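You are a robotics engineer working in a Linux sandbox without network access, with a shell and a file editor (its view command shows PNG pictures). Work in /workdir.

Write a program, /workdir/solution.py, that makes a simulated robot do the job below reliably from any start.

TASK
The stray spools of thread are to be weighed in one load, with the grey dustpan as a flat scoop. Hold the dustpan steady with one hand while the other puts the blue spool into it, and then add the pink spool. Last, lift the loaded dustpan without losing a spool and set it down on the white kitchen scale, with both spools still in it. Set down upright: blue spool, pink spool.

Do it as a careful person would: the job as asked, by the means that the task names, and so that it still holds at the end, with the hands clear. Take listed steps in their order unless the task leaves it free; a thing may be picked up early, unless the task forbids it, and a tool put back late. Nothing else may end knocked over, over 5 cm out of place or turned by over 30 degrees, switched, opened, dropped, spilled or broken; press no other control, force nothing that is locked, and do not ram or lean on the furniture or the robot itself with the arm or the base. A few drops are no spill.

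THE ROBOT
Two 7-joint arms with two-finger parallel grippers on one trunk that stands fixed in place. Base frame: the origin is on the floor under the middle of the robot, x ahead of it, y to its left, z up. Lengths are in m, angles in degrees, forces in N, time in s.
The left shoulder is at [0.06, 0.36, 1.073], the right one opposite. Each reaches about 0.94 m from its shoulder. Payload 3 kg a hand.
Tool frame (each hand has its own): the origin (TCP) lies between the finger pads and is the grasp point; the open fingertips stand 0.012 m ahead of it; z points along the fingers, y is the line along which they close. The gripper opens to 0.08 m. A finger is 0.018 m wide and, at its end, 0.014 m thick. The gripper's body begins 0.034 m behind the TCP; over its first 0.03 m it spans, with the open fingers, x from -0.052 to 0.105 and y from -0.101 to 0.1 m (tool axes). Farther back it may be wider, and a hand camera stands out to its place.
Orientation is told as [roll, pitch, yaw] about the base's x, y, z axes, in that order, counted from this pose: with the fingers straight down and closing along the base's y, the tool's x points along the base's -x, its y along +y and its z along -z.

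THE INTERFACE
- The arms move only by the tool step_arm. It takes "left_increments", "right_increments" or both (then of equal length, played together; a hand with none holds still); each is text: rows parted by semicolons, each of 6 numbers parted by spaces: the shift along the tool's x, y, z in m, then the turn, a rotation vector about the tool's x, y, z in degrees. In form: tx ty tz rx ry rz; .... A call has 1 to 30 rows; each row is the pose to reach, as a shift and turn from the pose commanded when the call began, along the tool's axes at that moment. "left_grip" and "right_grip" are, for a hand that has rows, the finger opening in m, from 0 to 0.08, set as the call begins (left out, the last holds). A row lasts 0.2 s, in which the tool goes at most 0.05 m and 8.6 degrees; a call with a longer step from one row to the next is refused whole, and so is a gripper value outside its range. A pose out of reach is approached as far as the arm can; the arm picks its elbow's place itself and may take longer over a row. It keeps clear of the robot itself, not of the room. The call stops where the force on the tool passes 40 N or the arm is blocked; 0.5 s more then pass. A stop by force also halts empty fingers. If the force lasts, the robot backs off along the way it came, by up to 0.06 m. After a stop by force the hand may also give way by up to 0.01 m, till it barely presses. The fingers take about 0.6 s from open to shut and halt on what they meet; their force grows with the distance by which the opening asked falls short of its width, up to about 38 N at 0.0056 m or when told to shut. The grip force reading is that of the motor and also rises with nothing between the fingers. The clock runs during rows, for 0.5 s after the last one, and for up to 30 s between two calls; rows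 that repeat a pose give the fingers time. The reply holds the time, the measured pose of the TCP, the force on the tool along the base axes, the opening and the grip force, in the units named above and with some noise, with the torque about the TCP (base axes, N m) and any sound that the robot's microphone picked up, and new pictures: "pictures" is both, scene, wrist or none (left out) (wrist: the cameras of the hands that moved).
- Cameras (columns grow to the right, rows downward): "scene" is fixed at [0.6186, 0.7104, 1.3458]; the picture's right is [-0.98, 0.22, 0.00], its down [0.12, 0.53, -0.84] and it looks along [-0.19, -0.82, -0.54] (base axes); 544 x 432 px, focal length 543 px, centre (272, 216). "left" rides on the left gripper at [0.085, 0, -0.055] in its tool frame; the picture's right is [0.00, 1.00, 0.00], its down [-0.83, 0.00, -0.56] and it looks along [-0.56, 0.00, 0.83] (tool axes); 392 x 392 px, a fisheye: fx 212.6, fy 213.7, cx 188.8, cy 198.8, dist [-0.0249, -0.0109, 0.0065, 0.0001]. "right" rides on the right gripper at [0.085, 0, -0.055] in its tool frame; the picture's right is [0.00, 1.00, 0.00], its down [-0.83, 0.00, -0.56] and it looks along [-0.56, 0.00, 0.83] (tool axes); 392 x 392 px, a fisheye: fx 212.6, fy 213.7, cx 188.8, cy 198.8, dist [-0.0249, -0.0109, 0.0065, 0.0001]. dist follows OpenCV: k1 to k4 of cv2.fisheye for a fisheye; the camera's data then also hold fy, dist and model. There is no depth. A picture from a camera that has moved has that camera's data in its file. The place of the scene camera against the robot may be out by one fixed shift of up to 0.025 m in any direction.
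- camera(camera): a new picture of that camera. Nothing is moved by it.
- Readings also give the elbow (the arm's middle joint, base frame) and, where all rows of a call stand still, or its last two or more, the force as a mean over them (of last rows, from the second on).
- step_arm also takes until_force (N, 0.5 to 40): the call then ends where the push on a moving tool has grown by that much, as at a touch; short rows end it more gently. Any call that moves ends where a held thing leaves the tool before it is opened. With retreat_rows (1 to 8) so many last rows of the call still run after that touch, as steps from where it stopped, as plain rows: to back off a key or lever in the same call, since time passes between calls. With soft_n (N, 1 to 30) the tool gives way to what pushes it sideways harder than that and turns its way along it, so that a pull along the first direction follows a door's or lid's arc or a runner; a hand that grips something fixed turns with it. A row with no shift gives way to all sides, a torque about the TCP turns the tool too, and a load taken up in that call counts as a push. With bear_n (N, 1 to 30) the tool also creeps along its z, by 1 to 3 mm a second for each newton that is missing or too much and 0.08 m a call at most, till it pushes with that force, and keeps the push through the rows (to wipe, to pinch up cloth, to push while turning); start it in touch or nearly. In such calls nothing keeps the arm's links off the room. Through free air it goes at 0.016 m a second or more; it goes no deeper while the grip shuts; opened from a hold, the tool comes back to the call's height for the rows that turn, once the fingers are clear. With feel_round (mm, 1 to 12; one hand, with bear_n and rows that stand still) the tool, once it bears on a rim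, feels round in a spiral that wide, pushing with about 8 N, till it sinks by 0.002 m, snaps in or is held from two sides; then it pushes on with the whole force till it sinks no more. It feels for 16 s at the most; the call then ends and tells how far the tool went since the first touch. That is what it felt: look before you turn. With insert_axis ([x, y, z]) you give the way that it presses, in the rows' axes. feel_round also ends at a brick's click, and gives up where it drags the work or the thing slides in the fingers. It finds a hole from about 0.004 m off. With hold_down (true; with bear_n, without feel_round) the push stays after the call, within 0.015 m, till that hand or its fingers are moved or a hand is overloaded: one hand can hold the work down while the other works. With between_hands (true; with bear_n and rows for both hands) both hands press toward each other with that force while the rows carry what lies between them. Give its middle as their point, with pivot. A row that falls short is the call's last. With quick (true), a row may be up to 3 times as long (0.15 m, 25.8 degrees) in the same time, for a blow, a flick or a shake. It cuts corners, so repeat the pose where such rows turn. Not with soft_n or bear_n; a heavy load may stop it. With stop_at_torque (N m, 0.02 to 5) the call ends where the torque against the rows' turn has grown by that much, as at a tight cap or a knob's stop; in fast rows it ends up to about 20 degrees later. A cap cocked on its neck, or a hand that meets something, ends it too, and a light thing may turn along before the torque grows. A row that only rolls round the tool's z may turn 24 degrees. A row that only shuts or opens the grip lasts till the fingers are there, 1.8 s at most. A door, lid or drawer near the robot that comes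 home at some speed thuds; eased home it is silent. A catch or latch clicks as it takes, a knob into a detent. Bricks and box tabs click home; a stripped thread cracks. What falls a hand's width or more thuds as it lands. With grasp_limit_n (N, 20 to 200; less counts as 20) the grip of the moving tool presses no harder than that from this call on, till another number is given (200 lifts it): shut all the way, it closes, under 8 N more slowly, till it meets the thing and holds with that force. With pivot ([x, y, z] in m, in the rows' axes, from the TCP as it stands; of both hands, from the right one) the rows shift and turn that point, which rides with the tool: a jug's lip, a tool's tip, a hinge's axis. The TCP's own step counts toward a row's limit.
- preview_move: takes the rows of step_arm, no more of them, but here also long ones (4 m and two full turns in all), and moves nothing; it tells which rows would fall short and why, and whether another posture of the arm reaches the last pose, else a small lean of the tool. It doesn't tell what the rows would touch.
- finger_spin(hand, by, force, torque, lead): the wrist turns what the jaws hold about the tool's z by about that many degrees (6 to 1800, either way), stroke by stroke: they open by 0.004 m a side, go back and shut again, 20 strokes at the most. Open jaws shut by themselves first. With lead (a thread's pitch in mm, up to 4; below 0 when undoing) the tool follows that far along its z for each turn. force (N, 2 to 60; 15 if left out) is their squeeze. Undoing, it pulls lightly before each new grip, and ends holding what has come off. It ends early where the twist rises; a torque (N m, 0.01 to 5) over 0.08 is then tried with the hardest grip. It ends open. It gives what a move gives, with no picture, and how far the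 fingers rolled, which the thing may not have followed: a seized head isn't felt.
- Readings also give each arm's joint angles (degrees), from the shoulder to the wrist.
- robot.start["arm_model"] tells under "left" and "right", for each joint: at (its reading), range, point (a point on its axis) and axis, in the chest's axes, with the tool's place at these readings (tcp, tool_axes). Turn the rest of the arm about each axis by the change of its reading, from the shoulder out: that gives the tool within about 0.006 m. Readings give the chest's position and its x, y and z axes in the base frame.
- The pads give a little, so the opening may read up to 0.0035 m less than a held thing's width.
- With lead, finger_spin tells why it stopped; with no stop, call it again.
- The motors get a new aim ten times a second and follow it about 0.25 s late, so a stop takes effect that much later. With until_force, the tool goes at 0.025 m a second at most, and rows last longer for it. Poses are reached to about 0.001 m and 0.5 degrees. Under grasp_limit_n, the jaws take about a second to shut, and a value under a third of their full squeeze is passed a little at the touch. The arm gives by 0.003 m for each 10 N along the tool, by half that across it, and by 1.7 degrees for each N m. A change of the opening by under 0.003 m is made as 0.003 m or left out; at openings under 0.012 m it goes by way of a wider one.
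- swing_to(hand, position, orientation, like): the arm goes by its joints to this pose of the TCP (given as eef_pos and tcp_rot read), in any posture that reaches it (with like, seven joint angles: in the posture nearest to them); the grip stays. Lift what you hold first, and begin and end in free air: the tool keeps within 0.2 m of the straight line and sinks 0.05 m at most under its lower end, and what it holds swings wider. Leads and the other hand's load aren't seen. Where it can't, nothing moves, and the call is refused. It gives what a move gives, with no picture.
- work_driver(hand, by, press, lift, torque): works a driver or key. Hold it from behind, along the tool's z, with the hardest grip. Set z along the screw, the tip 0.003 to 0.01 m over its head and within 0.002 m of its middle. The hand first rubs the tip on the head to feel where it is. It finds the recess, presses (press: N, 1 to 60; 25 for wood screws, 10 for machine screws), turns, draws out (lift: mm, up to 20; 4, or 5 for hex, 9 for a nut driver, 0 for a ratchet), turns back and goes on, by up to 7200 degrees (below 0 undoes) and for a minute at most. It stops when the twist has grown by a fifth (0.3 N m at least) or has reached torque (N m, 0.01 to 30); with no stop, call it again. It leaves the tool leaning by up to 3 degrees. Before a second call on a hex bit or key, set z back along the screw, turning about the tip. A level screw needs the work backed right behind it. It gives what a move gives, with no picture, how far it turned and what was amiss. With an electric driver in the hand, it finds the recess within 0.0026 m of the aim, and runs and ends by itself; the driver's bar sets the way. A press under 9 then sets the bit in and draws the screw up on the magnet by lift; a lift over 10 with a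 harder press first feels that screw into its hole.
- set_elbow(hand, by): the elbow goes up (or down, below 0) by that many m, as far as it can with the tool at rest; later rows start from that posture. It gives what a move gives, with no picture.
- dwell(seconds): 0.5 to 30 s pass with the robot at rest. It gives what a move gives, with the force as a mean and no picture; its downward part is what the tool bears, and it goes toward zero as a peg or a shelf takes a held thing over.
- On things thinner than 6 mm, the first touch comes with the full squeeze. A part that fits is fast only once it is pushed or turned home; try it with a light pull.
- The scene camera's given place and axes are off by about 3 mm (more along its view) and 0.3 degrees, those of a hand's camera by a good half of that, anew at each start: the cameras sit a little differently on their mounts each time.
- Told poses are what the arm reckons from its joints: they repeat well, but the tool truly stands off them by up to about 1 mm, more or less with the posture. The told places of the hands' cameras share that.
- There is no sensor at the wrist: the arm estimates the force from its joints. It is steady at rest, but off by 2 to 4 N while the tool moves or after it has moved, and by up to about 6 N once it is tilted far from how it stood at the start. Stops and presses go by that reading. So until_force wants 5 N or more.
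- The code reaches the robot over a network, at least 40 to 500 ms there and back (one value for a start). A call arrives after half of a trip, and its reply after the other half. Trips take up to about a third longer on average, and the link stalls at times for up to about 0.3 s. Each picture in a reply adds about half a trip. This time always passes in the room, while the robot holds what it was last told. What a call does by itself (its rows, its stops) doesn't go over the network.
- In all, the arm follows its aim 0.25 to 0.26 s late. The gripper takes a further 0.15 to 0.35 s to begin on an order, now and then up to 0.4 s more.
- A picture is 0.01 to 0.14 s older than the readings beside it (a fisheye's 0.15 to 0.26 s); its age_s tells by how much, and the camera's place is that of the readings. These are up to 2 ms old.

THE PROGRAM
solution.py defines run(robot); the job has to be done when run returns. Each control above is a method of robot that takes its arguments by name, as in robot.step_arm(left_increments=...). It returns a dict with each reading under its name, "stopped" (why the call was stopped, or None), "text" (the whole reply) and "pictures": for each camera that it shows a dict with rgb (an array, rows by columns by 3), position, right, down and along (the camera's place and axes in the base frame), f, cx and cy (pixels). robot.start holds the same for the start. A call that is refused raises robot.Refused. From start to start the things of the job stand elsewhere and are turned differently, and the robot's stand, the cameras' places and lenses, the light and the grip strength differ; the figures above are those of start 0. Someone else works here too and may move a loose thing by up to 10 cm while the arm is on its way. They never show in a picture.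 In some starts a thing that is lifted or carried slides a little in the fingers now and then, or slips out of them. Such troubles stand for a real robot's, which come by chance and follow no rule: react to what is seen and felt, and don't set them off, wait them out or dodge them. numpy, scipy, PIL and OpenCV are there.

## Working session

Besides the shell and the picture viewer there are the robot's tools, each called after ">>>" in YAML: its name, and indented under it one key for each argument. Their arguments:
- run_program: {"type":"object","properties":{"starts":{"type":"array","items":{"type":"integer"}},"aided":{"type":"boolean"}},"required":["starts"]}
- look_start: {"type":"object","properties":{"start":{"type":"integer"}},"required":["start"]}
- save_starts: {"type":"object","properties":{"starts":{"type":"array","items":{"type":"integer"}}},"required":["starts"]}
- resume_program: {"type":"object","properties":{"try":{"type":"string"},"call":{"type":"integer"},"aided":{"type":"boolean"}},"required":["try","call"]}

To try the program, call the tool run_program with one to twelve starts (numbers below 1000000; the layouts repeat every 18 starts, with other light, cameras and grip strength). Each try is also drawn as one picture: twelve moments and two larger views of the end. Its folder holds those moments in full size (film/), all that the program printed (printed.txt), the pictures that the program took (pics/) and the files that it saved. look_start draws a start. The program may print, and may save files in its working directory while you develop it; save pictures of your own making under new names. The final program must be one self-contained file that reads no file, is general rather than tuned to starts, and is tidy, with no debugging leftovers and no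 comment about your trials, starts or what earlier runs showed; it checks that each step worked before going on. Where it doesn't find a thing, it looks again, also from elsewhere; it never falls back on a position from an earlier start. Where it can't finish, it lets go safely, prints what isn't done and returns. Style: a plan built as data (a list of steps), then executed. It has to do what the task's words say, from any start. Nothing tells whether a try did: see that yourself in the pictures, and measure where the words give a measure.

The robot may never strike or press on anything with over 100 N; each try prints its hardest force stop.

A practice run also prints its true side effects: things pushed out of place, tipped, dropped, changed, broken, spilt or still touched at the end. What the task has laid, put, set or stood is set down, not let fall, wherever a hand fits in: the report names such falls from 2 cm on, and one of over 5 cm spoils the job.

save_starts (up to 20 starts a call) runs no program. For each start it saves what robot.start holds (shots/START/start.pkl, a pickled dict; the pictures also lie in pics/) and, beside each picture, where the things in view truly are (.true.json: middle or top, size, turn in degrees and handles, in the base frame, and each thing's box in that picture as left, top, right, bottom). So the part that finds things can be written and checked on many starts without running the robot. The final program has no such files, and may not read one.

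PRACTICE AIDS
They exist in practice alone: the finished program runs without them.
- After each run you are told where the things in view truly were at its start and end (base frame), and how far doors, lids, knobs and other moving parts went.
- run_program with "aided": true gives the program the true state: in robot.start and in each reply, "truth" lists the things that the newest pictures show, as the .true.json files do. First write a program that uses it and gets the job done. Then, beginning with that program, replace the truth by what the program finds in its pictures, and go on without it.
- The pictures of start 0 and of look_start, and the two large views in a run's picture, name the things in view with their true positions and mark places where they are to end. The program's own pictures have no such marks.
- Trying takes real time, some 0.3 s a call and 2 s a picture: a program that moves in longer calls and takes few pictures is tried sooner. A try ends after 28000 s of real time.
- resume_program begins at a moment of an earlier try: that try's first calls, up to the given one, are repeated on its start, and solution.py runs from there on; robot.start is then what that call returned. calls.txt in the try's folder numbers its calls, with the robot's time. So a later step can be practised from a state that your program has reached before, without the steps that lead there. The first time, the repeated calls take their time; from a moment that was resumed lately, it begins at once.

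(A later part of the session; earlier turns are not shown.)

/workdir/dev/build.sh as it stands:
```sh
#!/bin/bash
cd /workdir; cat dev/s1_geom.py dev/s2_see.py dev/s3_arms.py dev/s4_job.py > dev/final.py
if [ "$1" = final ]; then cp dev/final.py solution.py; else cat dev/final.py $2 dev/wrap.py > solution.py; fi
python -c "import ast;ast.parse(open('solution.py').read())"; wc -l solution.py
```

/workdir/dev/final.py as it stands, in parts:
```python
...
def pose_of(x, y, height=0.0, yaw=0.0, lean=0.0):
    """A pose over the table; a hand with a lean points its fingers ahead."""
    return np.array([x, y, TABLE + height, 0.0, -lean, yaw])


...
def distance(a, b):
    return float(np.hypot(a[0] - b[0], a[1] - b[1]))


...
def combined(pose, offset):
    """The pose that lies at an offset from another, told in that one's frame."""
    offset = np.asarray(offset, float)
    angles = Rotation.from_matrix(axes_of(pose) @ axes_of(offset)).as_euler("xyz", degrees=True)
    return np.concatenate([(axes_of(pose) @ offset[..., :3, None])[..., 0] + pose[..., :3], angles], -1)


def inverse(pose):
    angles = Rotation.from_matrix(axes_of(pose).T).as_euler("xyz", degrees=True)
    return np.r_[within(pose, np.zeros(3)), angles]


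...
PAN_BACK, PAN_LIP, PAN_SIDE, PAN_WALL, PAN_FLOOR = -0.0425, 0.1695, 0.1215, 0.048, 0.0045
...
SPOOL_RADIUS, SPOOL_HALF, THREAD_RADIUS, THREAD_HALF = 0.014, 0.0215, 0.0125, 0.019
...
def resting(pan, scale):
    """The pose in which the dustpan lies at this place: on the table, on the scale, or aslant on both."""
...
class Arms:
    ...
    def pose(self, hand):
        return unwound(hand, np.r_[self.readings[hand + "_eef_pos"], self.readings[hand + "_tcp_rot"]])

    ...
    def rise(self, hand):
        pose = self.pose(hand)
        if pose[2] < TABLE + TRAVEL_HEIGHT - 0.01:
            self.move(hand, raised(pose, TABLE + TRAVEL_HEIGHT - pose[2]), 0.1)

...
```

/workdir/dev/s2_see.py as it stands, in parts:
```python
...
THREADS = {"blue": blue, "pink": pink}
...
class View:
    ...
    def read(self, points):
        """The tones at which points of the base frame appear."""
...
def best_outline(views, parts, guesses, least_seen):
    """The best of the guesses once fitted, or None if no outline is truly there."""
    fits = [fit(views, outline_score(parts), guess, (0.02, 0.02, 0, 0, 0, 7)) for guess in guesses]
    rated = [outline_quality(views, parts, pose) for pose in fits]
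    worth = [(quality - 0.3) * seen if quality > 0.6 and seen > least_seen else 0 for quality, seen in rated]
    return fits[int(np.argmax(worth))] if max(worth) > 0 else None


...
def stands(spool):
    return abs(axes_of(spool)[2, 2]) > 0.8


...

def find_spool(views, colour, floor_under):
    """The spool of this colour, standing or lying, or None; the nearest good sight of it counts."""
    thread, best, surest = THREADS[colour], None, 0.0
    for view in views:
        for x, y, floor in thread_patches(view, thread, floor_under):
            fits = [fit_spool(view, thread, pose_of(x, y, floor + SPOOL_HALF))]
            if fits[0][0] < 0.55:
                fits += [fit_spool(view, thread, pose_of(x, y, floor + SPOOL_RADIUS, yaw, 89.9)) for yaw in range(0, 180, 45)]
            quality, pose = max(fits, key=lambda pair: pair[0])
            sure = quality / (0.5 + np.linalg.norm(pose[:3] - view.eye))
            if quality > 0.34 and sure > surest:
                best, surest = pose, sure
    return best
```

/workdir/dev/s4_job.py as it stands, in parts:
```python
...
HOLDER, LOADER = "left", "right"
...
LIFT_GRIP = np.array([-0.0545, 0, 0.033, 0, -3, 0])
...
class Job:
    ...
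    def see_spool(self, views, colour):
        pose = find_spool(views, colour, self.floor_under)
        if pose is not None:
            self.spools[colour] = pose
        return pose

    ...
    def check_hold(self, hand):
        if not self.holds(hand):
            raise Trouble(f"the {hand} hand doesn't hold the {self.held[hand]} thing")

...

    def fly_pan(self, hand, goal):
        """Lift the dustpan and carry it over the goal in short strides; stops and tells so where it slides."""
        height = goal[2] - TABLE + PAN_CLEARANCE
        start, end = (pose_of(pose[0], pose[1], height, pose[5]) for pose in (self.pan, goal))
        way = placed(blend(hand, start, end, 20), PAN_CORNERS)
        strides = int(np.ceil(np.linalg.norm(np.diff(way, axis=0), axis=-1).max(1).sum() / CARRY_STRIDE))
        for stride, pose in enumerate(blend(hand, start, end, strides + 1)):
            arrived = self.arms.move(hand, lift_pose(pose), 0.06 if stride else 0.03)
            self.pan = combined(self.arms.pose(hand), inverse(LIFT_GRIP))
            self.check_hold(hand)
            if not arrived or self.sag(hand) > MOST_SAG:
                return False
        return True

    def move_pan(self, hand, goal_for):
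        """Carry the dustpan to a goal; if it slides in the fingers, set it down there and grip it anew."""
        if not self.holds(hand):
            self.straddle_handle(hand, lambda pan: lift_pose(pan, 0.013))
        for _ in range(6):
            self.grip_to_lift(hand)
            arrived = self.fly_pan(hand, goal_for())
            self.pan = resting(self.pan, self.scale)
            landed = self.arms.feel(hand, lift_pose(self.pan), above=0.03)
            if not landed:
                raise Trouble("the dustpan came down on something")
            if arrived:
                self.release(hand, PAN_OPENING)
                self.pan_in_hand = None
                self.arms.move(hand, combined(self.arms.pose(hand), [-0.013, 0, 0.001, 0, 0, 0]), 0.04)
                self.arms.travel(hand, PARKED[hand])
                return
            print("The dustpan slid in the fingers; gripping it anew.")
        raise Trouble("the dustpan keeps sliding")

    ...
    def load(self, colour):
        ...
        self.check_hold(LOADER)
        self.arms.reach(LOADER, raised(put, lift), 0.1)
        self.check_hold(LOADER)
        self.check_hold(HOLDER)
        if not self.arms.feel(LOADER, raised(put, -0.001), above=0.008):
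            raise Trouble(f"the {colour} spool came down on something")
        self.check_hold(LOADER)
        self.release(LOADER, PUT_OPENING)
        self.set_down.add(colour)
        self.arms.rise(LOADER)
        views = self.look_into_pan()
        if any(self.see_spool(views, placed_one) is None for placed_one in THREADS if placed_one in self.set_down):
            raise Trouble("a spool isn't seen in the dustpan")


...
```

View /workdir/tmp/a.png

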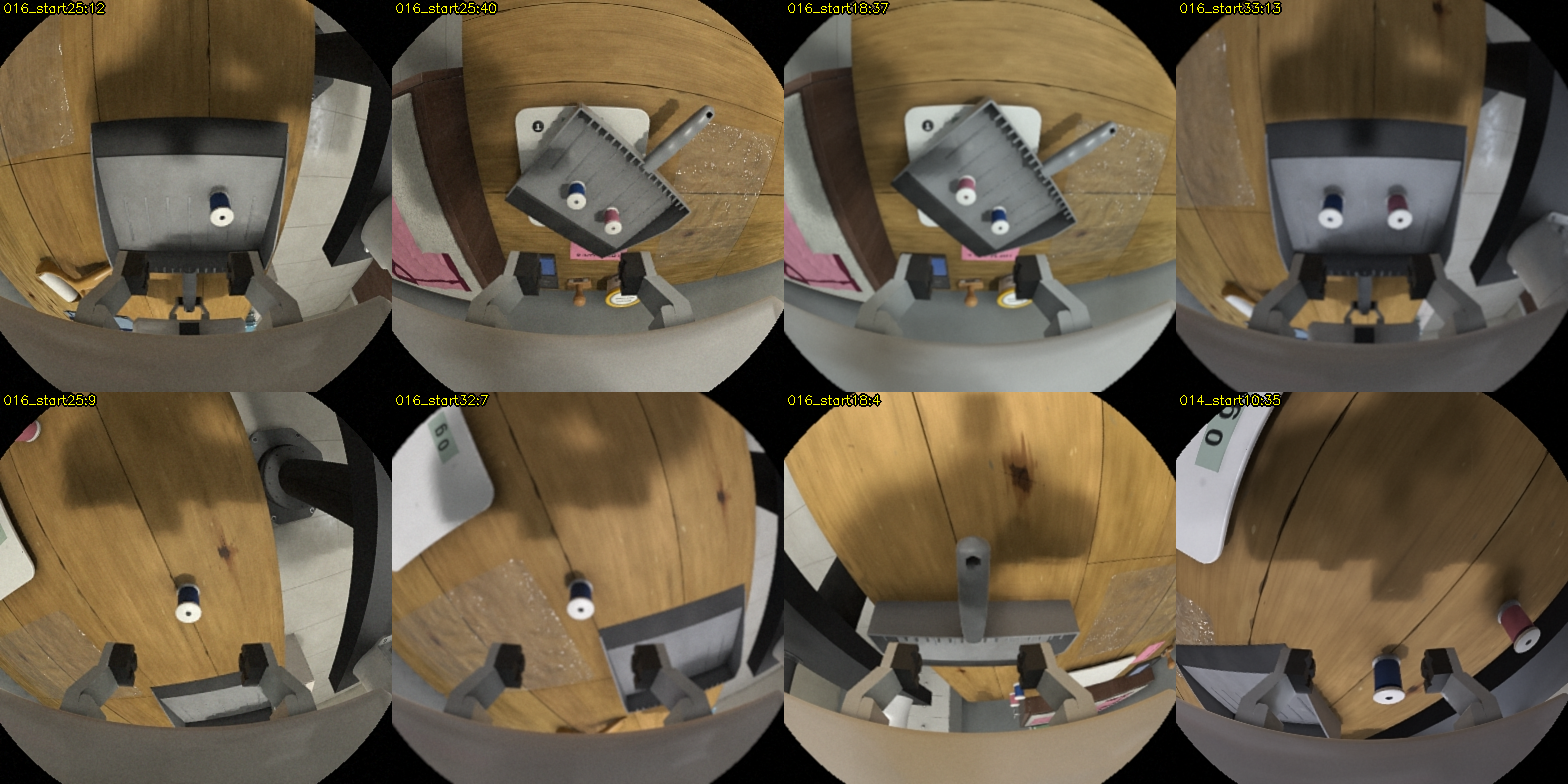

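```bash
cd /workdir && python - <<'EOF'
p='dev/s2_see.py'; s=open(p).read()
s=s.replace("if quality > 0.6 and seen > least_seen","if quality > 0.55 and seen > least_seen")
s=s.replace('''def find_spool(views, colour, floor_under):
    """The spool of this colour, standing or lying, or None; the nearest good sight of it counts."""''','''def find_spool(views, colour, floor_under, last=None):
    """The spool of this colour, standing or lying, or None; a fainter sight will do just where it is expected."""''')
s=s.replace('''            if quality > 0.34 and sure > surest:''','''            expected = last is not None and distance(pose, last) < 0.015 and stands(pose) == stands(last)
            if quality > (0.24 if expected else 0.34) and sure > surest:''')
open(p,'w').write(s)
p='dev/s4_job.py'; s=open(p).read()
s=s.replace("find_spool(views, colour, self.floor_under)","find_spool(views, colour, self.floor_under, self.spools[colour])")
s=s.replace('''        self.set_down.add(colour)
        self.arms.rise(LOADER)''','''        self.set_down.add(colour)
        self.spools[colour] = pose_of(put[0], put[1], PAN_FLOOR + SPOOL_HALF)
        self.arms.rise(LOADER)''')
s=s.replace('''            self.pan = combined(self.arms.pose(hand), inverse(LIFT_GRIP))
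            self.check_hold(hand)''','''            self.carried_to(combined(self.arms.pose(hand), inverse(LIFT_GRIP)))
            self.check_hold(hand)''')
s=s.replace('''            self.pan = resting(self.pan, self.scale)
            landed''','''            self.carried_to(resting(self.pan, self.scale))
            landed''')
s=s.replace('''    def fly_pan(self''','''    def carried_to(self, pose):
        """Note that the dustpan, with what stands in it, has been moved."""
        for colour in filter(self.in_pan, THREADS):
            self.spools[colour] = combined(pose, combined(inverse(self.pan), self.spools[colour]))
        self.pan = pose

    def fly_pan(self''')
open(p,'w').write(s)
EOF
dev/build.sh
```

```text
1073 solution.py
```

>>> run_program:
  starts: [38,39,40,41,42,43,44,45,46,47,48,49]
  aided: true

```text
start 38: the program ran to its end; ended at 199 s after 127 calls; force stops 0; side effects: none; picture: runs/017_start38/film.png
truly, at the start (base frame, m): dustpan middle [0.48, 0.258, 0.772], turned -90.0 degrees; thread spool middle [0.468, -0.03, 0.761], turned 57.0 degrees; dustpan top [0.48, 0.22, 0.745], turned -90.0 degrees; thread spool middle [0.49, -0.223, 0.761], turned -109.0 degrees; kitchen scale pan top [0.763, -0.22, 0.758], turned -90.0 degrees; kitchen scale tare button middle [0.663, -0.285, 0.759], slid to -0.0 (shut 0.0, open 0.002); kitchen scale middle [0.745, -0.22, 0.749], turned -90.0 degrees; lot card middle [0.935, -0.18, 0.741], turned -93.0 degrees
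truly, at the end (base frame, m): dustpan middle [0.742, -0.156, 0.79], turned -40.0 degrees; thread spool middle [0.817, -0.166, 0.783], turned 120.0 degrees; dustpan top [0.771, -0.18, 0.763], turned -40.0 degrees; thread spool middle [0.769, -0.225, 0.783], turned 0.0 degrees; kitchen scale pan top [0.763, -0.22, 0.758], turned -90.0 degrees; kitchen scale tare button middle [0.663, -0.285, 0.759], slid to -0.0 (shut 0.0, open 0.002); kitchen scale middle [0.745, -0.22, 0.749], turned -90.0 degrees; lot card middle [0.935, -0.18, 0.741], turned -93.0 degrees; lint roller middle [0.721, 0.473, 0.763], turned -69.0 degrees; flat poly bag middle [0.822, 0.081, 0.742], its own corners [[0.636, 0.204, 0.744], [0.645, -0.055, 0.747], [1.018, -0.043, 0.74], [1.009, 0.217, 0.74]], 100% lying open; ink pad middle [1.025, -0.335, 0.748], turned -90.0 degrees
truly, parts that move: kitchen scale tare button slides from 0 (shut) to 2 (open) mm: -0 at the start, -0 to -0 on the way, -0 at the end; sticky roll turns from 0 (shut) to 360 (open) degrees: -0 at the start, -0 to -0 on the way, -0 at the end
Trouble: the left hand doesn't hold the dustpan thing.
Done: the dustpan is on the scale with both spools upright in it.

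start 39: the program ran to its end; ended at 682 s after 331 calls; force stops 0; side effects: none; picture: runs/017_start39/film.png
truly, at the start (base frame, m): dustpan middle [0.48, 0.258, 0.772], turned -90.0 degrees; thread spool middle [0.471, -0.249, 0.761], turned 109.0 degrees; dustpan top [0.48, 0.22, 0.745], turned -90.0 degrees; thread spool middle [0.383, -0.092, 0.761], turned -165.0 degrees; kitchen scale pan top [0.763, -0.22, 0.758], turned -90.0 degrees; lint roller middle [0.722, 0.473, 0.763], turned -69.0 degrees; kitchen scale tare button middle [0.663, -0.285, 0.759], slid to -0.0 (shut 0.0, open 0.002); sticky roll middle [0.802, 0.503, 0.763], turned to -0.0 degrees (shut 0.0, open 360.0); flat poly bag middle [0.822, 0.08, 0.742], its own corners [[0.636, 0.204, 0.744], [0.645, -0.055, 0.747], [1.018, -0.043, 0.74], [1.009, 0.217, 0.741]], 100% lying open; kitchen scale middle [0.745, -0.22, 0.749], turned -90.0 degrees
truly, at the end (base frame, m): dustpan middle [0.734, -0.16, 0.79], turned -40.0 degrees; thread spool middle [0.772, -0.071, 0.783], turned -142.0 degrees; dustpan top [0.764, -0.185, 0.763], turned -40.0 degrees; thread spool middle [0.72, -0.136, 0.783], turned -175.0 degrees; kitchen scale pan top [0.763, -0.22, 0.758], turned -90.0 degrees; lint roller middle [0.722, 0.473, 0.763], turned -69.0 degrees
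truly, parts that move: kitchen scale tare button slides from 0 (shut) to 2 (open) mm: -0 at the start, -0 to -0 on the way, -0 at the end; sticky roll turns from 0 (shut) to 360 (open) degrees: -0 at the start, -0 to -0 on the way, -0 at the end
The dustpan slid in the fingers; gripping it anew.
The dustpan slid in the fingers; gripping it anew.
The dustpan slid in the fingers; gripping it anew.
The dustpan slid in the fingers; gripping it anew.
The dustpan slid in the fingers; gripping it anew.
The dustpan slid in the fingers; gripping it anew.
Trouble: the dustpan keeps sliding.
Trouble: not found: pink spool.
Trouble: not found: pink spool.
Trouble: the dustpan or a spool isn't seen on the scale.
Trouble: not found: blue spool, pink spool.
Trouble: not found: blue spool, pink spool.
Trouble: not found: blue spool, pink spool.
Trouble: not found: blue spool, pink spool.
Not done: set the loaded dustpan on the scale.

start 40: the program ran to its end; ended at 171 s after 109 calls; force stops 0; side effects: none; picture: runs/017_start40/film.png
truly, at the start (base frame, m): dustpan middle [0.43, 0.308, 0.772], turned -90.0 degrees; thread spool middle [0.405, 0.046, 0.761], turned -172.0 degrees; dustpan top [0.43, 0.27, 0.745], turned -90.0 degrees; thread spool middle [0.459, -0.191, 0.761], turned -168.0 degrees; kitchen scale pan top [0.713, -0.17, 0.758], turned -90.0 degrees; kitchen scale tare button middle [0.613, -0.235, 0.759], slid to -0.0 (shut 0.0, open 0.002); kitchen scale middle [0.695, -0.17, 0.749], turned -90.0 degrees; lint roller middle [0.672, 0.523, 0.763], turned -69.0 degrees; flat poly bag middle [0.773, 0.13, 0.742], its own corners [[0.586, 0.254, 0.744], [0.595, -0.005, 0.747], [0.968, 0.007, 0.74], [0.959, 0.267, 0.741]],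 100% lying open; lot card middle [0.885, -0.13, 0.741], turned -93.0 degrees
truly, at the end (base frame, m): dustpan middle [0.687, -0.17, 0.79], turned -5.0 degrees; thread spool middle [0.757, -0.134, 0.783], turned -68.0 degrees; dustpan top [0.725, -0.173, 0.763], turned -5.0 degrees; thread spool middle [0.752, -0.213, 0.783], turned -42.0 degrees; kitchen scale pan top [0.713, -0.17, 0.758], turned -90.0 degrees; kitchen scale tare button middle [0.613, -0.235, 0.759], slid to -0.0 (shut 0.0, open 0.002); kitchen scale middle [0.695, -0.17, 0.749], turned -90.0 degrees; lot card middle [0.885, -0.13, 0.741], turned -93.0 degrees; lint roller middle [0.672, 0.523, 0.763], turned -69.0 degrees; flat poly bag middle [0.773, 0.13, 0.742], its own corners [[0.586, 0.254, 0.744], [0.595, -0.005, 0.747], [0.968, 0.007, 0.74], [0.959, 0.267, 0.741]], 100% lying open; ink pad middle [0.975, -0.285, 0.748], turned -90.0 degrees; sticky roll middle [0.752, 0.553, 0.763], turned to -0.0 degrees (shut 0.0, open 360.0)
truly, parts that move: kitchen scale tare button slides from 0 (shut) to 2 (open) mm: -0 at the start, -0 to -0 on the way, -0 at the end; sticky roll turns from 0 (shut) to 360 (open) degrees: -0 at the start, -0 to -0 on the way, -0 at the end
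Done: the dustpan is on the scale with both spools upright in it.

start 41: the program ran to its end; ended at 190 s after 116 calls; force stops 0; side effects: none; picture: runs/017_start41/film.png
truly, at the start (base frame, m): dustpan middle [0.4, 0.344, 0.772], turned -92.0 degrees; thread spool middle [0.392, 0.115, 0.761], turned 155.0 degrees; dustpan top [0.399, 0.306, 0.745], turned -92.0 degrees; thread spool middle [0.556, -0.044, 0.761], turned 9.0 degrees; kitchen scale pan top [0.713, -0.27, 0.758], turned -90.0 degrees; lint roller middle [0.672, 0.423, 0.763], turned -69.0 degrees; kitchen scale tare button middle [0.613, -0.335, 0.759], slid to -0.0 (shut 0.0, open 0.002); kitchen scale middle [0.695, -0.27, 0.749], turned -90.0 degrees; flat poly bag middle [0.772, 0.03, 0.742], its own corners [[0.586, 0.154, 0.744], [0.595, -0.105, 0.747], [0.968, -0.093, 0.74], [0.959, 0.167, 0.741]], 100% lying open; sticky roll middle [0.752, 0.453, 0.763], turned to -0.0 degrees (shut 0.0, open 360.0)
truly, at the end (base frame, m): dustpan middle [0.695, -0.209, 0.79], turned -50.0 degrees; thread spool middle [0.767, -0.232, 0.783], turned -134.0 degrees; dustpan top [0.719, -0.238, 0.763], turned -50.0 degrees; thread spool middle [0.709, -0.286, 0.783], turned 85.0 degrees; kitchen scale pan top [0.713, -0.27, 0.758], turned -90.0 degrees; kitchen scale tare button middle [0.613, -0.335, 0.759], slid to -0.0 (shut 0.0, open 0.002); kitchen scale middle [0.695, -0.27, 0.749], turned -90.0 degrees; lint roller middle [0.672, 0.423, 0.763], turned -69.0 degrees; lot card middle [0.885, -0.23, 0.741], turned -93.0 degrees; flat poly bag middle [0.772, 0.03, 0.742], its own corners [[0.586, 0.154, 0.744], [0.595, -0.105, 0.747], [0.968, -0.093, 0.74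], [0.959, 0.167, 0.74]], 100% lying open; sticky roll middle [0.752, 0.453, 0.763], turned to -0.0 degrees (shut 0.0, open 360.0); ink pad middle [0.975, -0.385, 0.748], turned -90.0 degrees
truly, parts that move: kitchen scale tare button slides from 0 (shut) to 2 (open) mm: -0 at the start, -0 to -0 on the way, -0 at the end; sticky roll turns from 0 (shut) to 360 (open) degrees: -0 at the start, -0 to -0 on the way, -0 at the end
The dustpan slid in the fingers; gripping it anew.
Done: the dustpan is on the scale with both spools upright in it.

start 42: the program ran to its end; ended at 231 s after 121 calls; force stops 0; side effects: none; picture: runs/017_start42/film.png
truly, at the start (base frame, m): dustpan middle [0.38, 0.308, 0.772], turned -90.0 degrees; thread spool middle [0.414, 0.031, 0.761], turned 117.0 degrees; dustpan top [0.38, 0.27, 0.745], turned -90.0 degrees; thread spool middle [0.273, -0.053, 0.761], turned 1.0 degrees; kitchen scale pan top [0.663, -0.17, 0.758], turned -90.0 degrees; kitchen scale middle [0.645, -0.17, 0.749], turned -90.0 degrees; kitchen scale tare button middle [0.563, -0.235, 0.759], slid to -0.0 (shut 0.0, open 0.002); lot card middle [0.835, -0.13, 0.741], turned -93.0 degrees; lint roller middle [0.621, 0.523, 0.763], turned -69.0 degrees; flat poly bag middle [0.722, 0.131, 0.742], its own corners [[0.536, 0.254, 0.744], [0.545, -0.005, 0.747], [0.918, 0.007, 0.74], [0.909, 0.267, 0.741]], 100% lying open; lid middle [0.965, -0.06, 0.796], turned -90.0 degrees; ink pad middle [0.925, -0.285, 0.748], turned -90.0 degrees; rubber stamp middle [0.965, -0.175, 0.779], turned -82.0 degrees; button tub middle [0.965, -0.06, 0.769], turned -90.0 degrees; sticky roll middle [0.701, 0.553, 0.763], turned to -0.0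 degrees (shut 0.0, open 360.0)
truly, at the end (base frame, m): dustpan middle [0.637, -0.169, 0.79], turned -5.0 degrees; thread spool middle [0.708, -0.132, 0.783], turned -140.0 degrees; dustpan top [0.675, -0.173, 0.763], turned -5.0 degrees; thread spool middle [0.703, -0.213, 0.783], turned 16.0 degrees; kitchen scale pan top [0.663, -0.17, 0.758], turned -90.0 degrees; kitchen scale tare button middle [0.563, -0.235, 0.759], slid to -0.0 (shut 0.0, open 0.002); kitchen scale middle [0.645, -0.17, 0.749], turned -90.0 degrees; lint roller middle [0.621, 0.523, 0.763], turned -69.0 degrees; lot card middle [0.835, -0.13, 0.741], turned -93.0 degrees; sticky roll middle [0.701, 0.553, 0.763], turned to -0.0 degrees (shut 0.0, open 360.0); flat poly bag middle [0.722, 0.131, 0.742], its own corners [[0.536, 0.254, 0.744], [0.545, -0.005, 0.747], [0.918, 0.007, 0.74], [0.909, 0.267, 0.741]], 100% lying open; ink pad middle [0.925, -0.285, 0.748], turned -90.0 degrees
truly, parts that move: kitchen scale tare button slides from 0 (shut) to 2 (open) mm: -0 at the start, -0 to -0 on the way, -0 at the end; sticky roll turns from 0 (shut) to 360 (open) degrees: -0 at the start, -0 to -0 on the way, -0 at the end
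Done: the dustpan is on the scale with both spools upright in it.

start 43: the program ran to its end; ended at 150 s after 99 calls; force stops 0; side effects: none; picture: runs/017_start43/film.png
truly, at the start (base frame, m): dustpan middle [0.48, 0.258, 0.772], turned -90.0 degrees; thread spool middle [0.458, -0.016, 0.761], turned 2.0 degrees; dustpan top [0.48, 0.22, 0.745], turned -90.0 degrees; thread spool middle [0.553, -0.291, 0.761], turned 24.0 degrees; kitchen scale pan top [0.763, -0.22, 0.758], turned -90.0 degrees; kitchen scale tare button middle [0.663, -0.285, 0.759], slid to -0.0 (shut 0.0, open 0.002); kitchen scale middle [0.745, -0.22, 0.749], turned -90.0 degrees; lint roller middle [0.721, 0.473, 0.763], turned -69.0 degrees; flat poly bag middle [0.822, 0.081, 0.742], its own corners [[0.636, 0.204, 0.744], [0.645, -0.055, 0.747], [1.018, -0.043, 0.74], [1.009, 0.217, 0.741]], 100% lying open
truly, at the end (base frame, m): dustpan middle [0.741, -0.153, 0.79], turned -50.0 degrees; thread spool middle [0.817, -0.176, 0.783], turned 49.0 degrees; dustpan top [0.766, -0.182, 0.763], turned -50.0 degrees; thread spool middle [0.755, -0.229, 0.783], turned 113.0 degrees; kitchen scale pan top [0.763, -0.22, 0.758], turned -90.0 degrees; kitchen scale tare button middle [0.663, -0.285, 0.759], slid to -0.0 (shut 0.0, open 0.002); kitchen scale middle [0.745, -0.22, 0.749], turned -90.0 degrees; lot card middle [0.935, -0.18, 0.741], turned -93.0 degrees; lint roller middle [0.721, 0.473, 0.763], turned -69.0 degrees; flat poly bag middle [0.822, 0.081, 0.742], its own corners [[0.636, 0.204, 0.744], [0.645, -0.055, 0.747], [1.018, -0.043, 0.74], [1.009, 0.217, 0.74]], 100% lying open; ink pad middle [1.025, -0.335, 0.748], turned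 -90.0 degrees
truly, parts that move: kitchen scale tare button slides from 0 (shut) to 2 (open) mm: -0 at the start, -0 to -0 on the way, -0 at the end; sticky roll turns from 0 (shut) to 360 (open) degrees: -0 at the start, -0 to -0 on the way, -0 at the end
Done: the dustpan is on the scale with both spools upright in it.

start 44: the program ran to its end; ended at 279 s after 183 calls; force stops 0; side effects: none; picture: runs/017_start44/film.png
truly, at the start (base frame, m): dustpan middle [0.389, 0.117, 0.772], turned 97.0 degrees; thread spool middle [0.319, -0.109, 0.761], turned -158.0 degrees; dustpan top [0.385, 0.154, 0.745], turned 97.0 degrees; thread spool middle [0.312, -0.188, 0.761], turned 16.0 degrees; kitchen scale pan top [0.663, -0.27, 0.758], turned -90.0 degrees; kitchen scale tare button middle [0.563, -0.335, 0.759], slid to -0.0 (shut 0.0, open 0.002); kitchen scale middle [0.645, -0.27, 0.749], turned -90.0 degrees; flat poly bag middle [0.722, 0.03, 0.742], its own corners [[0.536, 0.154, 0.744], [0.545, -0.105, 0.747], [0.918, -0.093, 0.74], [0.909, 0.167, 0.741]], 100% lying open; lint roller middle [0.622, 0.423, 0.763], turned -69.0 degrees; sticky roll middle [0.702, 0.453, 0.763], turned to -0.0 degrees (shut 0.0, open 360.0); lot card middle [0.835, -0.23, 0.741], turned -93.0 degrees; ink pad middle [0.925, -0.385, 0.748], turned -90.0 degrees
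truly, at the end (base frame, m): dustpan middle [0.638, -0.242, 0.79], turned -5.0 degrees; thread spool middle [0.716, -0.205, 0.784], turned -122.0 degrees; dustpan top [0.676, -0.245, 0.763], turned -5.0 degrees; thread spool middle [0.7, -0.287, 0.783], turned 39.0 degrees; kitchen scale pan top [0.663, -0.27, 0.758], turned -90.0 degrees; kitchen scale tare button middle [0.563, -0.335, 0.759], slid to -0.0 (shut 0.0, open 0.002); kitchen scale middle [0.645, -0.27, 0.749], turned -90.0 degrees; lint roller middle [0.622, 0.423, 0.763], turned -69.0 degrees; lot card middle [0.835, -0.23, 0.741], turned -93.0 degrees; sticky roll middle [0.702, 0.453, 0.763], turned to -0.0 degrees (shut 0.0, open 360.0); flat poly bag middle [0.723, 0.03, 0.742], its own corners [[0.536, 0.154, 0.744], [0.545, -0.105, 0.747], [0.918, -0.093, 0.74], [0.909, 0.167, 0.74]], 100% lying open; ink pad middle [0.925, -0.385, 0.748], turned -90.0 degrees
truly, parts that move: kitchen scale tare button slides from 0 (shut) to 2 (open) mm: -0 at the start, -0 to -0 on the way, -0 at the end; sticky roll turns from 0 (shut) to 360 (open) degrees: -0 at the start, -0 to -0 on the way, -0 at the end
Trouble: the left hand doesn't hold the dustpan thing.
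Done: the dustpan is on the scale with both spools upright in it.

start 45: the program ran to its end; ended at 235 s after 143 calls; force stops 0; side effects: none; picture: runs/017_start45/film.png
truly, at the start (base frame, m): dustpan middle [0.38, 0.308, 0.772], turned -90.0 degrees; thread spool middle [0.409, -0.077, 0.761], turned 60.0 degrees; dustpan top [0.38, 0.27, 0.745], turned -90.0 degrees; thread spool middle [0.365, -0.215, 0.761], turned 156.0 degrees; kitchen scale pan top [0.663, -0.17, 0.758], turned -90.0 degrees; kitchen scale tare button middle [0.563, -0.235, 0.759], slid to -0.0 (shut 0.0, open 0.002); kitchen scale middle [0.645, -0.17, 0.749], turned -90.0 degrees; flat poly bag middle [0.723, 0.13, 0.742], its own corners [[0.536, 0.254, 0.744], [0.545, -0.005, 0.747], [0.918, 0.007, 0.74], [0.909, 0.267, 0.741]], 100% lying open; lint roller middle [0.622, 0.523, 0.763], turned -69.0 degrees; sticky roll middle [0.702, 0.553, 0.763], turned to -0.0 degrees (shut 0.0, open 360.0); lot card middle [0.835, -0.13, 0.741], turned -93.0 degrees; ink pad middle [0.925, -0.285, 0.748], turned -90.0 degrees
truly, at the end (base frame, m): dustpan middle [0.636, -0.171, 0.79], turned -5.0 degrees; thread spool middle [0.706, -0.137, 0.783], turned 144.0 degrees; dustpan top [0.674, -0.174, 0.763], turned -5.0 degrees; thread spool middle [0.698, -0.216, 0.783], turned -80.0 degrees; kitchen scale pan top [0.663, -0.17, 0.758], turned -90.0 degrees; kitchen scale tare button middle [0.563, -0.235, 0.759], slid to -0.0 (shut 0.0, open 0.002); kitchen scale middle [0.645, -0.17, 0.749], turned -90.0 degrees; lint roller middle [0.622, 0.523, 0.763], turned -69.0 degrees; lot card middle [0.835, -0.13, 0.741], turned -93.0 degrees; sticky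 roll middle [0.702, 0.553, 0.763], turned to -0.0 degrees (shut 0.0, open 360.0); flat poly bag middle [0.723, 0.13, 0.742], its own corners [[0.536, 0.254, 0.744], [0.545, -0.005, 0.747], [0.918, 0.007, 0.74], [0.909, 0.267, 0.741]], 100% lying open; ink pad middle [0.925, -0.285, 0.748], turned -90.0 degrees
truly, parts that move: kitchen scale tare button slides from 0 (shut) to 2 (open) mm: -0 at the start, -0 to -0 on the way, -0 at the end; sticky roll turns from 0 (shut) to 360 (open) degrees: -0 at the start, -0 to -0 on the way, -0 at the end
Trouble: the right hand lost sight of what it was going for.
Done: the dustpan is on the scale with both spools upright in it.

start 46: the program ran to its end; ended at 535 s after 328 calls; force stops 0; side effects: thread pink tipped; picture: runs/017_start46/film.png
truly, at the start (base frame, m): dustpan middle [0.351, 0.168, 0.772], turned 102.0 degrees; thread spool middle [0.429, -0.154, 0.761], turned -5.0 degrees; dustpan top [0.343, 0.205, 0.745], turned 102.0 degrees; thread spool middle [0.297, -0.199, 0.761], turned 130.0 degrees; kitchen scale pan top [0.663, -0.22, 0.758], turned -90.0 degrees; kitchen scale tare button middle [0.563, -0.285, 0.759], slid to -0.0 (shut 0.0, open 0.002); kitchen scale middle [0.645, -0.22, 0.749], turned -90.0 degrees; lint roller middle [0.621, 0.473, 0.763], turned -69.0 degrees; flat poly bag middle [0.722, 0.081, 0.742], its own corners [[0.536, 0.204, 0.744], [0.545, -0.055, 0.747], [0.918, -0.043, 0.74], [0.909, 0.217, 0.741]], 100% lying open; lot card middle [0.835, -0.18, 0.741], turned -93.0 degrees
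truly, at the end (base frame, m): dustpan middle [0.44, 0.144, 0.772], turned -50.0 degrees; thread spool middle [0.518, 0.122, 0.766], turned 14.0 degrees; dustpan top [0.465, 0.115, 0.746], turned -50.0 degrees; thread spool middle [0.509, 0.014, 0.758], turned 34.0 degrees; kitchen scale pan top [0.663, -0.22, 0.758], turned -90.0 degrees; kitchen scale tare button middle [0.563, -0.285, 0.759], slid to -0.0 (shut 0.0, open 0.002); lint roller middle [0.621, 0.473, 0.763], turned -69.0 degrees; sticky roll middle [0.701, 0.503, 0.763], turned to -0.0 degrees (shut 0.0, open 360.0); kitchen scale middle [0.645, -0.22, 0.749], turned -90.0 degrees
truly, parts that move: kitchen scale tare button slides from 0 (shut) to 2 (open) mm: -0 at the start, -0 to -0 on the way, -0 at the end; sticky roll turns from 0 (shut) to 360 (open) degrees: -0 at the start, -0 to -0 on the way, -0 at the end
Trouble: the pink spool came down on something.
Trouble: the pink spool lies on its side.
Trouble: the pink spool lies on its side.
Trouble: the pink spool lies on its side.
Trouble: the pink spool lies on its side.
Trouble: the pink spool lies on its side.
Trouble: the pink spool lies on its side.
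Trouble: the pink spool lies on its side.
Not done: stand the pink spool in the dustpan; set the loaded dustpan on the scale.

start 47: the program ran to its end; ended at 159 s after 108 calls; force stops 0; side effects: none; picture: runs/017_start47/film.png
truly, at the start (base frame, m): dustpan middle [0.385, 0.229, 0.772], turned -89.0 degrees; thread spool middle [0.496, -0.118, 0.761], turned -112.0 degrees; dustpan top [0.386, 0.191, 0.745], turned -89.0 degrees; thread spool middle [0.547, -0.011, 0.761], turned 90.0 degrees; kitchen scale pan top [0.713, -0.22, 0.758], turned -90.0 degrees; kitchen scale tare button middle [0.613, -0.285, 0.759], slid to -0.0 (shut 0.0, open 0.002); kitchen scale middle [0.695, -0.22, 0.749], turned -90.0 degrees; lint roller middle [0.672, 0.473, 0.763], turned -69.0 degrees; flat poly bag middle [0.772, 0.08, 0.742], its own corners [[0.586, 0.204, 0.744], [0.595, -0.055, 0.747], [0.968, -0.043, 0.74], [0.959, 0.217, 0.741]], 100% lying open; sticky roll middle [0.752, 0.503, 0.763], turned to -0.0 degrees (shut 0.0, open 360.0)
truly, at the end (base frame, m): dustpan middle [0.687, -0.198, 0.79], turned -5.0 degrees; thread spool middle [0.759, -0.162, 0.783], turned 22.0 degrees; dustpan top [0.725, -0.202, 0.763], turned -5.0 degrees; thread spool middle [0.751, -0.244, 0.783], turned -157.0 degrees; kitchen scale pan top [0.713, -0.22, 0.758], turned -90.0 degrees; kitchen scale tare button middle [0.613, -0.285, 0.759], slid to -0.0 (shut 0.0, open 0.002); kitchen scale middle [0.695, -0.22, 0.749], turned -90.0 degrees; lint roller middle [0.672, 0.473, 0.763], turned -69.0 degrees; lot card middle [0.885, -0.18, 0.741], turned -93.0 degrees; flat poly bag middle [0.772, 0.08, 0.742], its own corners [[0.586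, 0.204, 0.744], [0.595, -0.055, 0.747], [0.968, -0.043, 0.74], [0.959, 0.217, 0.74]], 100% lying open; sticky roll middle [0.752, 0.503, 0.763], turned to -0.0 degrees (shut 0.0, open 360.0); ink pad middle [0.975, -0.335, 0.748], turned -90.0 degrees
truly, parts that move: kitchen scale tare button slides from 0 (shut) to 2 (open) mm: -0 at the start, -0 to -0 on the way, -0 at the end; sticky roll turns from 0 (shut) to 360 (open) degrees: -0 at the start, -0 to -0 on the way, -0 at the end
Done: the dustpan is on the scale with both spools upright in it.

start 48: the program ran to its end; ended at 208 s after 115 calls; force stops 0; side effects: none; picture: runs/017_start48/film.png
truly, at the start (base frame, m): dustpan middle [0.358, 0.371, 0.772], turned -88.0 degrees; thread spool middle [0.325, -0.26, 0.761], turned 24.0 degrees; dustpan top [0.359, 0.333, 0.745], turned -88.0 degrees; thread spool middle [0.381, 0.099, 0.761], turned -3.0 degrees; kitchen scale pan top [0.663, -0.17, 0.758], turned -90.0 degrees; kitchen scale tare button middle [0.563, -0.235, 0.759], slid to -0.0 (shut 0.0, open 0.002); kitchen scale middle [0.645, -0.17, 0.749], turned -90.0 degrees; lint roller middle [0.622, 0.523, 0.763], turned -69.0 degrees; flat poly bag middle [0.723, 0.13, 0.742], its own corners [[0.536, 0.254, 0.744], [0.545, -0.005, 0.747], [0.918, 0.007, 0.74], [0.909, 0.267, 0.741]], 100% lying open; sticky roll middle [0.702, 0.553, 0.763], turned to -0.0 degrees (shut 0.0, open 360.0); lot card middle [0.835, -0.13, 0.741], turned -93.0 degrees
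truly, at the end (base frame, m): dustpan middle [0.641, -0.171, 0.79], turned -5.0 degrees; thread spool middle [0.712, -0.134, 0.783], turned 49.0 degrees; dustpan top [0.678, -0.175, 0.763], turned -5.0 degrees; thread spool middle [0.705, -0.213, 0.783], turned 94.0 degrees; kitchen scale pan top [0.663, -0.17, 0.758], turned -90.0 degrees; kitchen scale tare button middle [0.563, -0.235, 0.759], slid to -0.0 (shut 0.0, open 0.002); kitchen scale middle [0.645, -0.17, 0.749], turned -90.0 degrees; lint roller middle [0.622, 0.523, 0.763], turned -69.0 degrees; lot card middle [0.835, -0.13, 0.741], turned -93.0 degrees; sticky roll middle [0.702, 0.553, 0.763], turned to -0.0 degrees (shut 0.0, open 360.0); flat poly bag middle [0.723, 0.13, 0.742], its own corners [[0.536, 0.254, 0.744], [0.545, -0.005, 0.747], [0.918, 0.007, 0.74], [0.909, 0.267, 0.741]], 100% lying open; ink pad middle [0.925, -0.285, 0.748], turned -90.0 degrees
truly, parts that move: kitchen scale tare button slides from 0 (shut) to 2 (open) mm: -0 at the start, -0 to -0 on the way, -0 at the end; sticky roll turns from 0 (shut) to 360 (open) degrees: -0 at the start, -0 to -0 on the way, -0 at the end
Done: the dustpan is on the scale with both spools upright in it.

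start 49: the program ran to its end; ended at 169 s after 96 calls; force stops 0; side effects: none; picture: runs/017_start49/film.png
truly, at the start (base frame, m): dustpan middle [0.433, 0.094, 0.772], turned -90.0 degrees; thread spool middle [0.371, -0.296, 0.761], turned -77.0 degrees; dustpan top [0.433, 0.056, 0.745], turned -90.0 degrees; thread spool middle [0.429, -0.186, 0.761], turned -168.0 degrees; kitchen scale pan top [0.713, -0.27, 0.758], turned -90.0 degrees; kitchen scale tare button middle [0.613, -0.335, 0.759], slid to -0.0 (shut 0.0, open 0.002); kitchen scale middle [0.695, -0.27, 0.749], turned -90.0 degrees
truly, at the end (base frame, m): dustpan middle [0.698, -0.209, 0.79], turned -50.0 degrees; thread spool middle [0.774, -0.232, 0.783], turned -93.0 degrees; dustpan top [0.722, -0.238, 0.763], turned -50.0 degrees; thread spool middle [0.713, -0.284, 0.783], turned -107.0 degrees; kitchen scale pan top [0.713, -0.27, 0.758], turned -90.0 degrees; kitchen scale tare button middle [0.613, -0.335, 0.759], slid to -0.0 (shut 0.0, open 0.002); kitchen scale middle [0.695, -0.27, 0.749], turned -90.0 degrees; lint roller middle [0.671, 0.423, 0.763], turned -69.0 degrees; lot card middle [0.885, -0.23, 0.741], turned -93.0 degrees; flat poly bag middle [0.772, 0.031, 0.742], its own corners [[0.586, 0.154, 0.744], [0.595, -0.105, 0.747], [0.968, -0.093, 0.74], [0.959, 0.167, 0.74]], 100% lying open; sticky roll middle [0.751, 0.453, 0.763], turned to -0.0 degrees (shut 0.0, open 360.0); ink pad middle [0.975, -0.385, 0.748], turned -90.0 degrees
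truly, parts that move: kitchen scale tare button slides from 0 (shut) to 2 (open) mm: -0 at the start, -0 to -0 on the way, -0 at the end; sticky roll turns from 0 (shut) to 360 (open) degrees: -0 at the start, -0 to -0 on the way, -0 at the end
Done: the dustpan is on the scale with both spools upright in it.
```

```bash
cd /workdir; f() { sed -E 's/ op / /; s/ F \[[^]]*\]//; s/(weigh|hold_pan)\///' ; }; echo == 38; grep -B9 -A6 "PRINT Trouble" runs/017_start38/trace.txt | f | cut -c1-200; echo == 44; grep -B6 -A1 "PRINT Trouble" runs/017_start44/trace.txt | f | cut -c1-200; echo == 45; grep -B13 -A0 "PRINT Trouble" runs/017_start45/trace.txt | f | cut -c1-200; echo == 46; grep -m1 -B17 -A5 "PRINT Trouble" runs/017_start46/trace.txt | f | cut -c1-220
```

```text
== 38
   SEE scale [0.746, -0.221, 0.74, 0.0, 0.0, -0.269] q [0.99 1.  ] err 1.4 -0.7 yaw -0.3 tilt 0
51 t=89.4 travel r [0.3997, -0.3997, 1.0198] [-0.3, 0.0, 35.0] 0.0417 q [-6, -34, 0, 159, 0, 54, -41]  
52 t=90.7 move_pan/grip_to_lift/release/grip l [0.4801, 0.4022, 0.7898] [0.0, -15.1, -90.5] 0.0501 q [2, 17, -8, 146, 45, 25, -138]  
53 t=95.2 move_pan/grip_to_lift/feel/move l [0.4804, 0.3243, 0.7733] [-0.1, -3.2, -90.5] 0.0501 q [21, 20, -11, 148, 33, 13, -112]  
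54 t=97.0 move_pan/grip_to_lift/feel/move l [0.4814, 0.3062, 0.7728] [0.1, -2.8, -90.5] 0.0501 q [24, 21, -11, 148, 32, 13, -109]  
55 t=98.2 move_pan/grip_to_lift/close_on/grip l [0.4811, 0.3064, 0.7728] [0.1, -2.7, -90.5] 0.0219 q [24, 21, -11, 148, 32, 13, -109]  
56 LOOK#15 left move_pan/grip_to_lift/look
   SCALE_GOAL [0.7402, -0.1547, 0.758, 0.0, 0.0, -40.0] 
57 t=101.6 move_pan/fly_pan/move l [0.4812, 0.3071, 0.816] [0.0, -3.5, -90.4] 0.0000 q [28, 12, -18, 151, 23, 18, -102] STOP stopped in row 12 (left hand): the held thing left the tool; the commanded 
PRINT Trouble: the left hand doesn't hold the dustpan thing.
58 t=102.8 let_go/release/grip r [0.3997, -0.3999, 1.0199] [-0.2, 0.1, 35.0] 0.0555 q [-6, -34, 0, 159, -1, 55, -41]  
59 t=103.6 let_go/travel r [0.3997, -0.3999, 1.0199] [-0.2, 0.1, 35.0] 0.0555 q [-6, -34, 0, 159, -1, 55, -41]  
60 t=105.8 let_go/rise/move l [0.4807, 0.3073, 0.9001] [0.0, -3.4, -90.4] 0.0000 q [29, -3, -23, 152, 4, 31, -88]  
61 t=107.3 let_go/release/grip l [0.4807, 0.3073, 0.9001] [0.0, -3.5, -90.4] 0.0564 q [29, -3, -23, 152, 4, 31, -88]  
62 t=109.8 let_go/travel l [0.4197, 0.4503, 1.0403] [0.0, -0.1, 0.2] 0.0564 q [-13, -30, -1, 153, 0, 57, -14]  
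63 t=111.5 survey/travel l [0.4199, 0.2492, 1.0796] [0.2, -0.1, 0.1] 0.0564 q [16, -31, 1, 148, 0, 63, 17]  
== 44
115 t=183.3 move_pan/grip_to_lift/feel/move l [0.3716, 0.1496, 0.7732] [-0.1, -3.1, -50.1] 0.0502 q [32, 16, 3, 160, 4, 1, -20]  
116 t=185.1 move_pan/grip_to_lift/feel/move l [0.3822, 0.1371, 0.7731] [-0.1, -3.1, -50.1] 0.0502 q [33, 18, 2, 157, 4, 3, -19]  
117 t=187.0 move_pan/grip_to_lift/close_on/grip l [0.3823, 0.1372, 0.7732] [0.0, -3.1, -50.1] 0.0220 q [33, 18, 2, 157, 4, 3, -19]  
118 LOOK#41 left move_pan/grip_to_lift/look
   SCALE_GOAL [0.6353, -0.2432, 0.758, 0.0, 0.0, -5.0] 
119 t=190.4 move_pan/fly_pan/move l [0.3818, 0.1367, 0.816] [0.0, -3.2, -50.1] 0.0000 q [33, 8, 2, 159, 4, 10, -19] STOP stopped in row 12 (left hand): the held thing left the tool; the commanded pose
PRINT Trouble: the left hand doesn't hold the dustpan thing.
120 t=191.6 let_go/release/grip r [0.3997, -0.3999, 1.0202] [0.2, 0.2, 35.0] 0.0555 q [-6, -34, -1, 159, -1, 55, -41]  
== 45
   SEE pan [0.38, 0.306, 0.74, 0.0, 0.0, -90.407] q [0.75 0.9 ] err 0.2 -2.3 yaw -0.4 tilt 0
18 t=36.6 load/grip r [0.3798, 0.1746, 0.92] [0.2, -0.1, 90.2] 0.0560 q [57, 23, 2, 110, -1, 46, -30]  
   SPOOL_GRIPS [[0.4106, -0.0783, 0.764, 0.0, 0.0, 70.0], [0.4197, 0.2404, 0.7685, 0.0, 0.0, 89.5931]] 
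19 t=39.0 load/approach/travel r [0.3897, -0.135, 0.9004] [0.0, 0.2, 70.0] 0.0560 q [34, -7, 0, 156, 0, 31, -36]  
20 LOOK#7 right load/approach/look
   SEE blue [0.408, -0.079, 0.762, 0.0, 0.0, 0.0] q 0.42  err -0.7 -2.1 tilt 0
   SPOOL_GRIPS [[0.4083, -0.0791, 0.764, 0.0, 0.0, 70.0], [0.4197, 0.2404, 0.7685, 0.0, 0.0, 89.5931]] 
21 t=41.5 load/approach/reach/move r [0.4086, -0.0781, 0.8157] [0.1, -0.2, 70.0] 0.0560 q [36, 14, 2, 147, -1, 19, -30]  
22 LOOK#8 right load/approach/look
   SEE blue None q  
23 t=43.2 load/approach/wait r [0.4087, -0.0782, 0.8159] [0.1, -0.2, 70.0] 0.0560 q [36, 14, 2, 147, -1, 19, -30]  
24 LOOK#9 right load/approach/look
   SEE blue None q  
PRINT Trouble: the right hand lost sight of what it was going for.
== 46
99 t=157.7 load/grip r [0.5417, 0.0443, 0.92] [0.0, 0.0, 130.1] 0.0555 q [38, 24, 2, 109, -1, 47, -89]  
   SPOOL_GRIPS [[0.3014, -0.1956, 0.764, 0.0, -10.0, 150.0], [0.4656, 0.0719, 0.7685, 0.0, -10.0, 130.1264]] 
100 t=160.2 load/approach/travel r [0.3529, -0.2258, 0.9] [0.1, -4.9, 149.8] 0.0555 q [26, -19, -3, 168, 5, 34, -131]  
101 LOOK#38 right load/approach/look
   SEE pink [0.302, -0.198, 0.762, 0.0, 0.0, 0.0] q 0.58  err 4.6 1.5 tilt 0
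   SPOOL_GRIPS [[0.3016, -0.1975, 0.764, 0.0, -10.0, 150.0], [0.4656, 0.0719, 0.7685, 0.0, -10.0, 130.1264]] 
102 t=162.7 load/approach/reach/move r [0.3022, -0.1971, 0.8157] [0.0, -9.8, 150.1] 0.0555 q [40, -2, -4, 170, 30, 18, -143]  
103 LOOK#39 right load/approach/look
   SEE pink [0.3, -0.198, 0.762, 0.0, 0.0, 0.0] q 0.66  err 3.3 1.1 tilt 0
104 t=164.2 load/approach/wait r [0.3022, -0.1972, 0.8159] [0.0, -9.8, 150.1] 0.0555 q [40, -2, -4, 170, 30, 18, -143]  
105 LOOK#40 right load/approach/look
   SEE pink [0.3, -0.198, 0.762, 0.0, 0.0, 0.0] q 0.65  err 3.3 1.2 tilt 0
106 t=168.1 load/feel/move r [0.2999, -0.1978, 0.7645] [-0.1, -10.3, 150.2] 0.0555 q [37, 13, 4, 165, 56, 11, -165]  
107 t=169.5 load/close_on/grip r [0.2998, -0.1977, 0.7646] [-0.1, -10.4, 150.2] 0.0168 q [37, 13, 4, 165, 56, 11, -165]  
108 t=171.6 load/reach/move r [0.3001, -0.1981, 0.8081] [0.1, -9.8, 150.1] 0.0168 q [40, 0, -3, 170, 34, 16, -146]  
109 t=177.1 load/reach/move r [0.4667, 0.0716, 0.8142] [0.0, -10.3, 129.9] 0.0168 q [52, 31, -6, 117, 25, 34, -104]  
110 t=177.6 load/feel/move r [0.4667, 0.0715, 0.8144] [0.0, -10.3, 129.9] 0.0000 q [52, 31, -6, 117, 25, 34, -104] STOP stopped in row 1 (right hand): the held thing left the tool; the commanded pose is now the measured 
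PRINT Trouble: the pink spool came down on something.
111 t=179.9 let_go/rise/move r [0.4664, 0.0714, 0.8998] [0.0, -10.3, 130.0] 0.0000 q [52, 21, -8, 118, 20, 42, -100]  
112 t=181.2 let_go/release/grip r [0.4664, 0.0714, 0.8997] [0.0, -10.3, 130.0] 0.0564 q [52, 21, -8, 118, 20, 42, -100]  
113 t=183.8 let_go/travel r [0.3991, -0.4002, 1.0196] [0.0, 0.0, 35.0] 0.0564 q [-6, -34, -1, 159, 0, 55, -41]  
114 t=184.8 let_go/feel/move l [0.3574, 0.2581, 0.7895] [0.3, 0.2, -49.9] 0.0219 q [24, 8, -4, 169, 3, 3, -33]  
115 t=186.2 let_go/release/grip l [0.3573, 0.2581, 0.7895] [0.3, 0.2, -49.9] 0.0501 q [24, 8, -4, 169, 3, 3, -33]  
```

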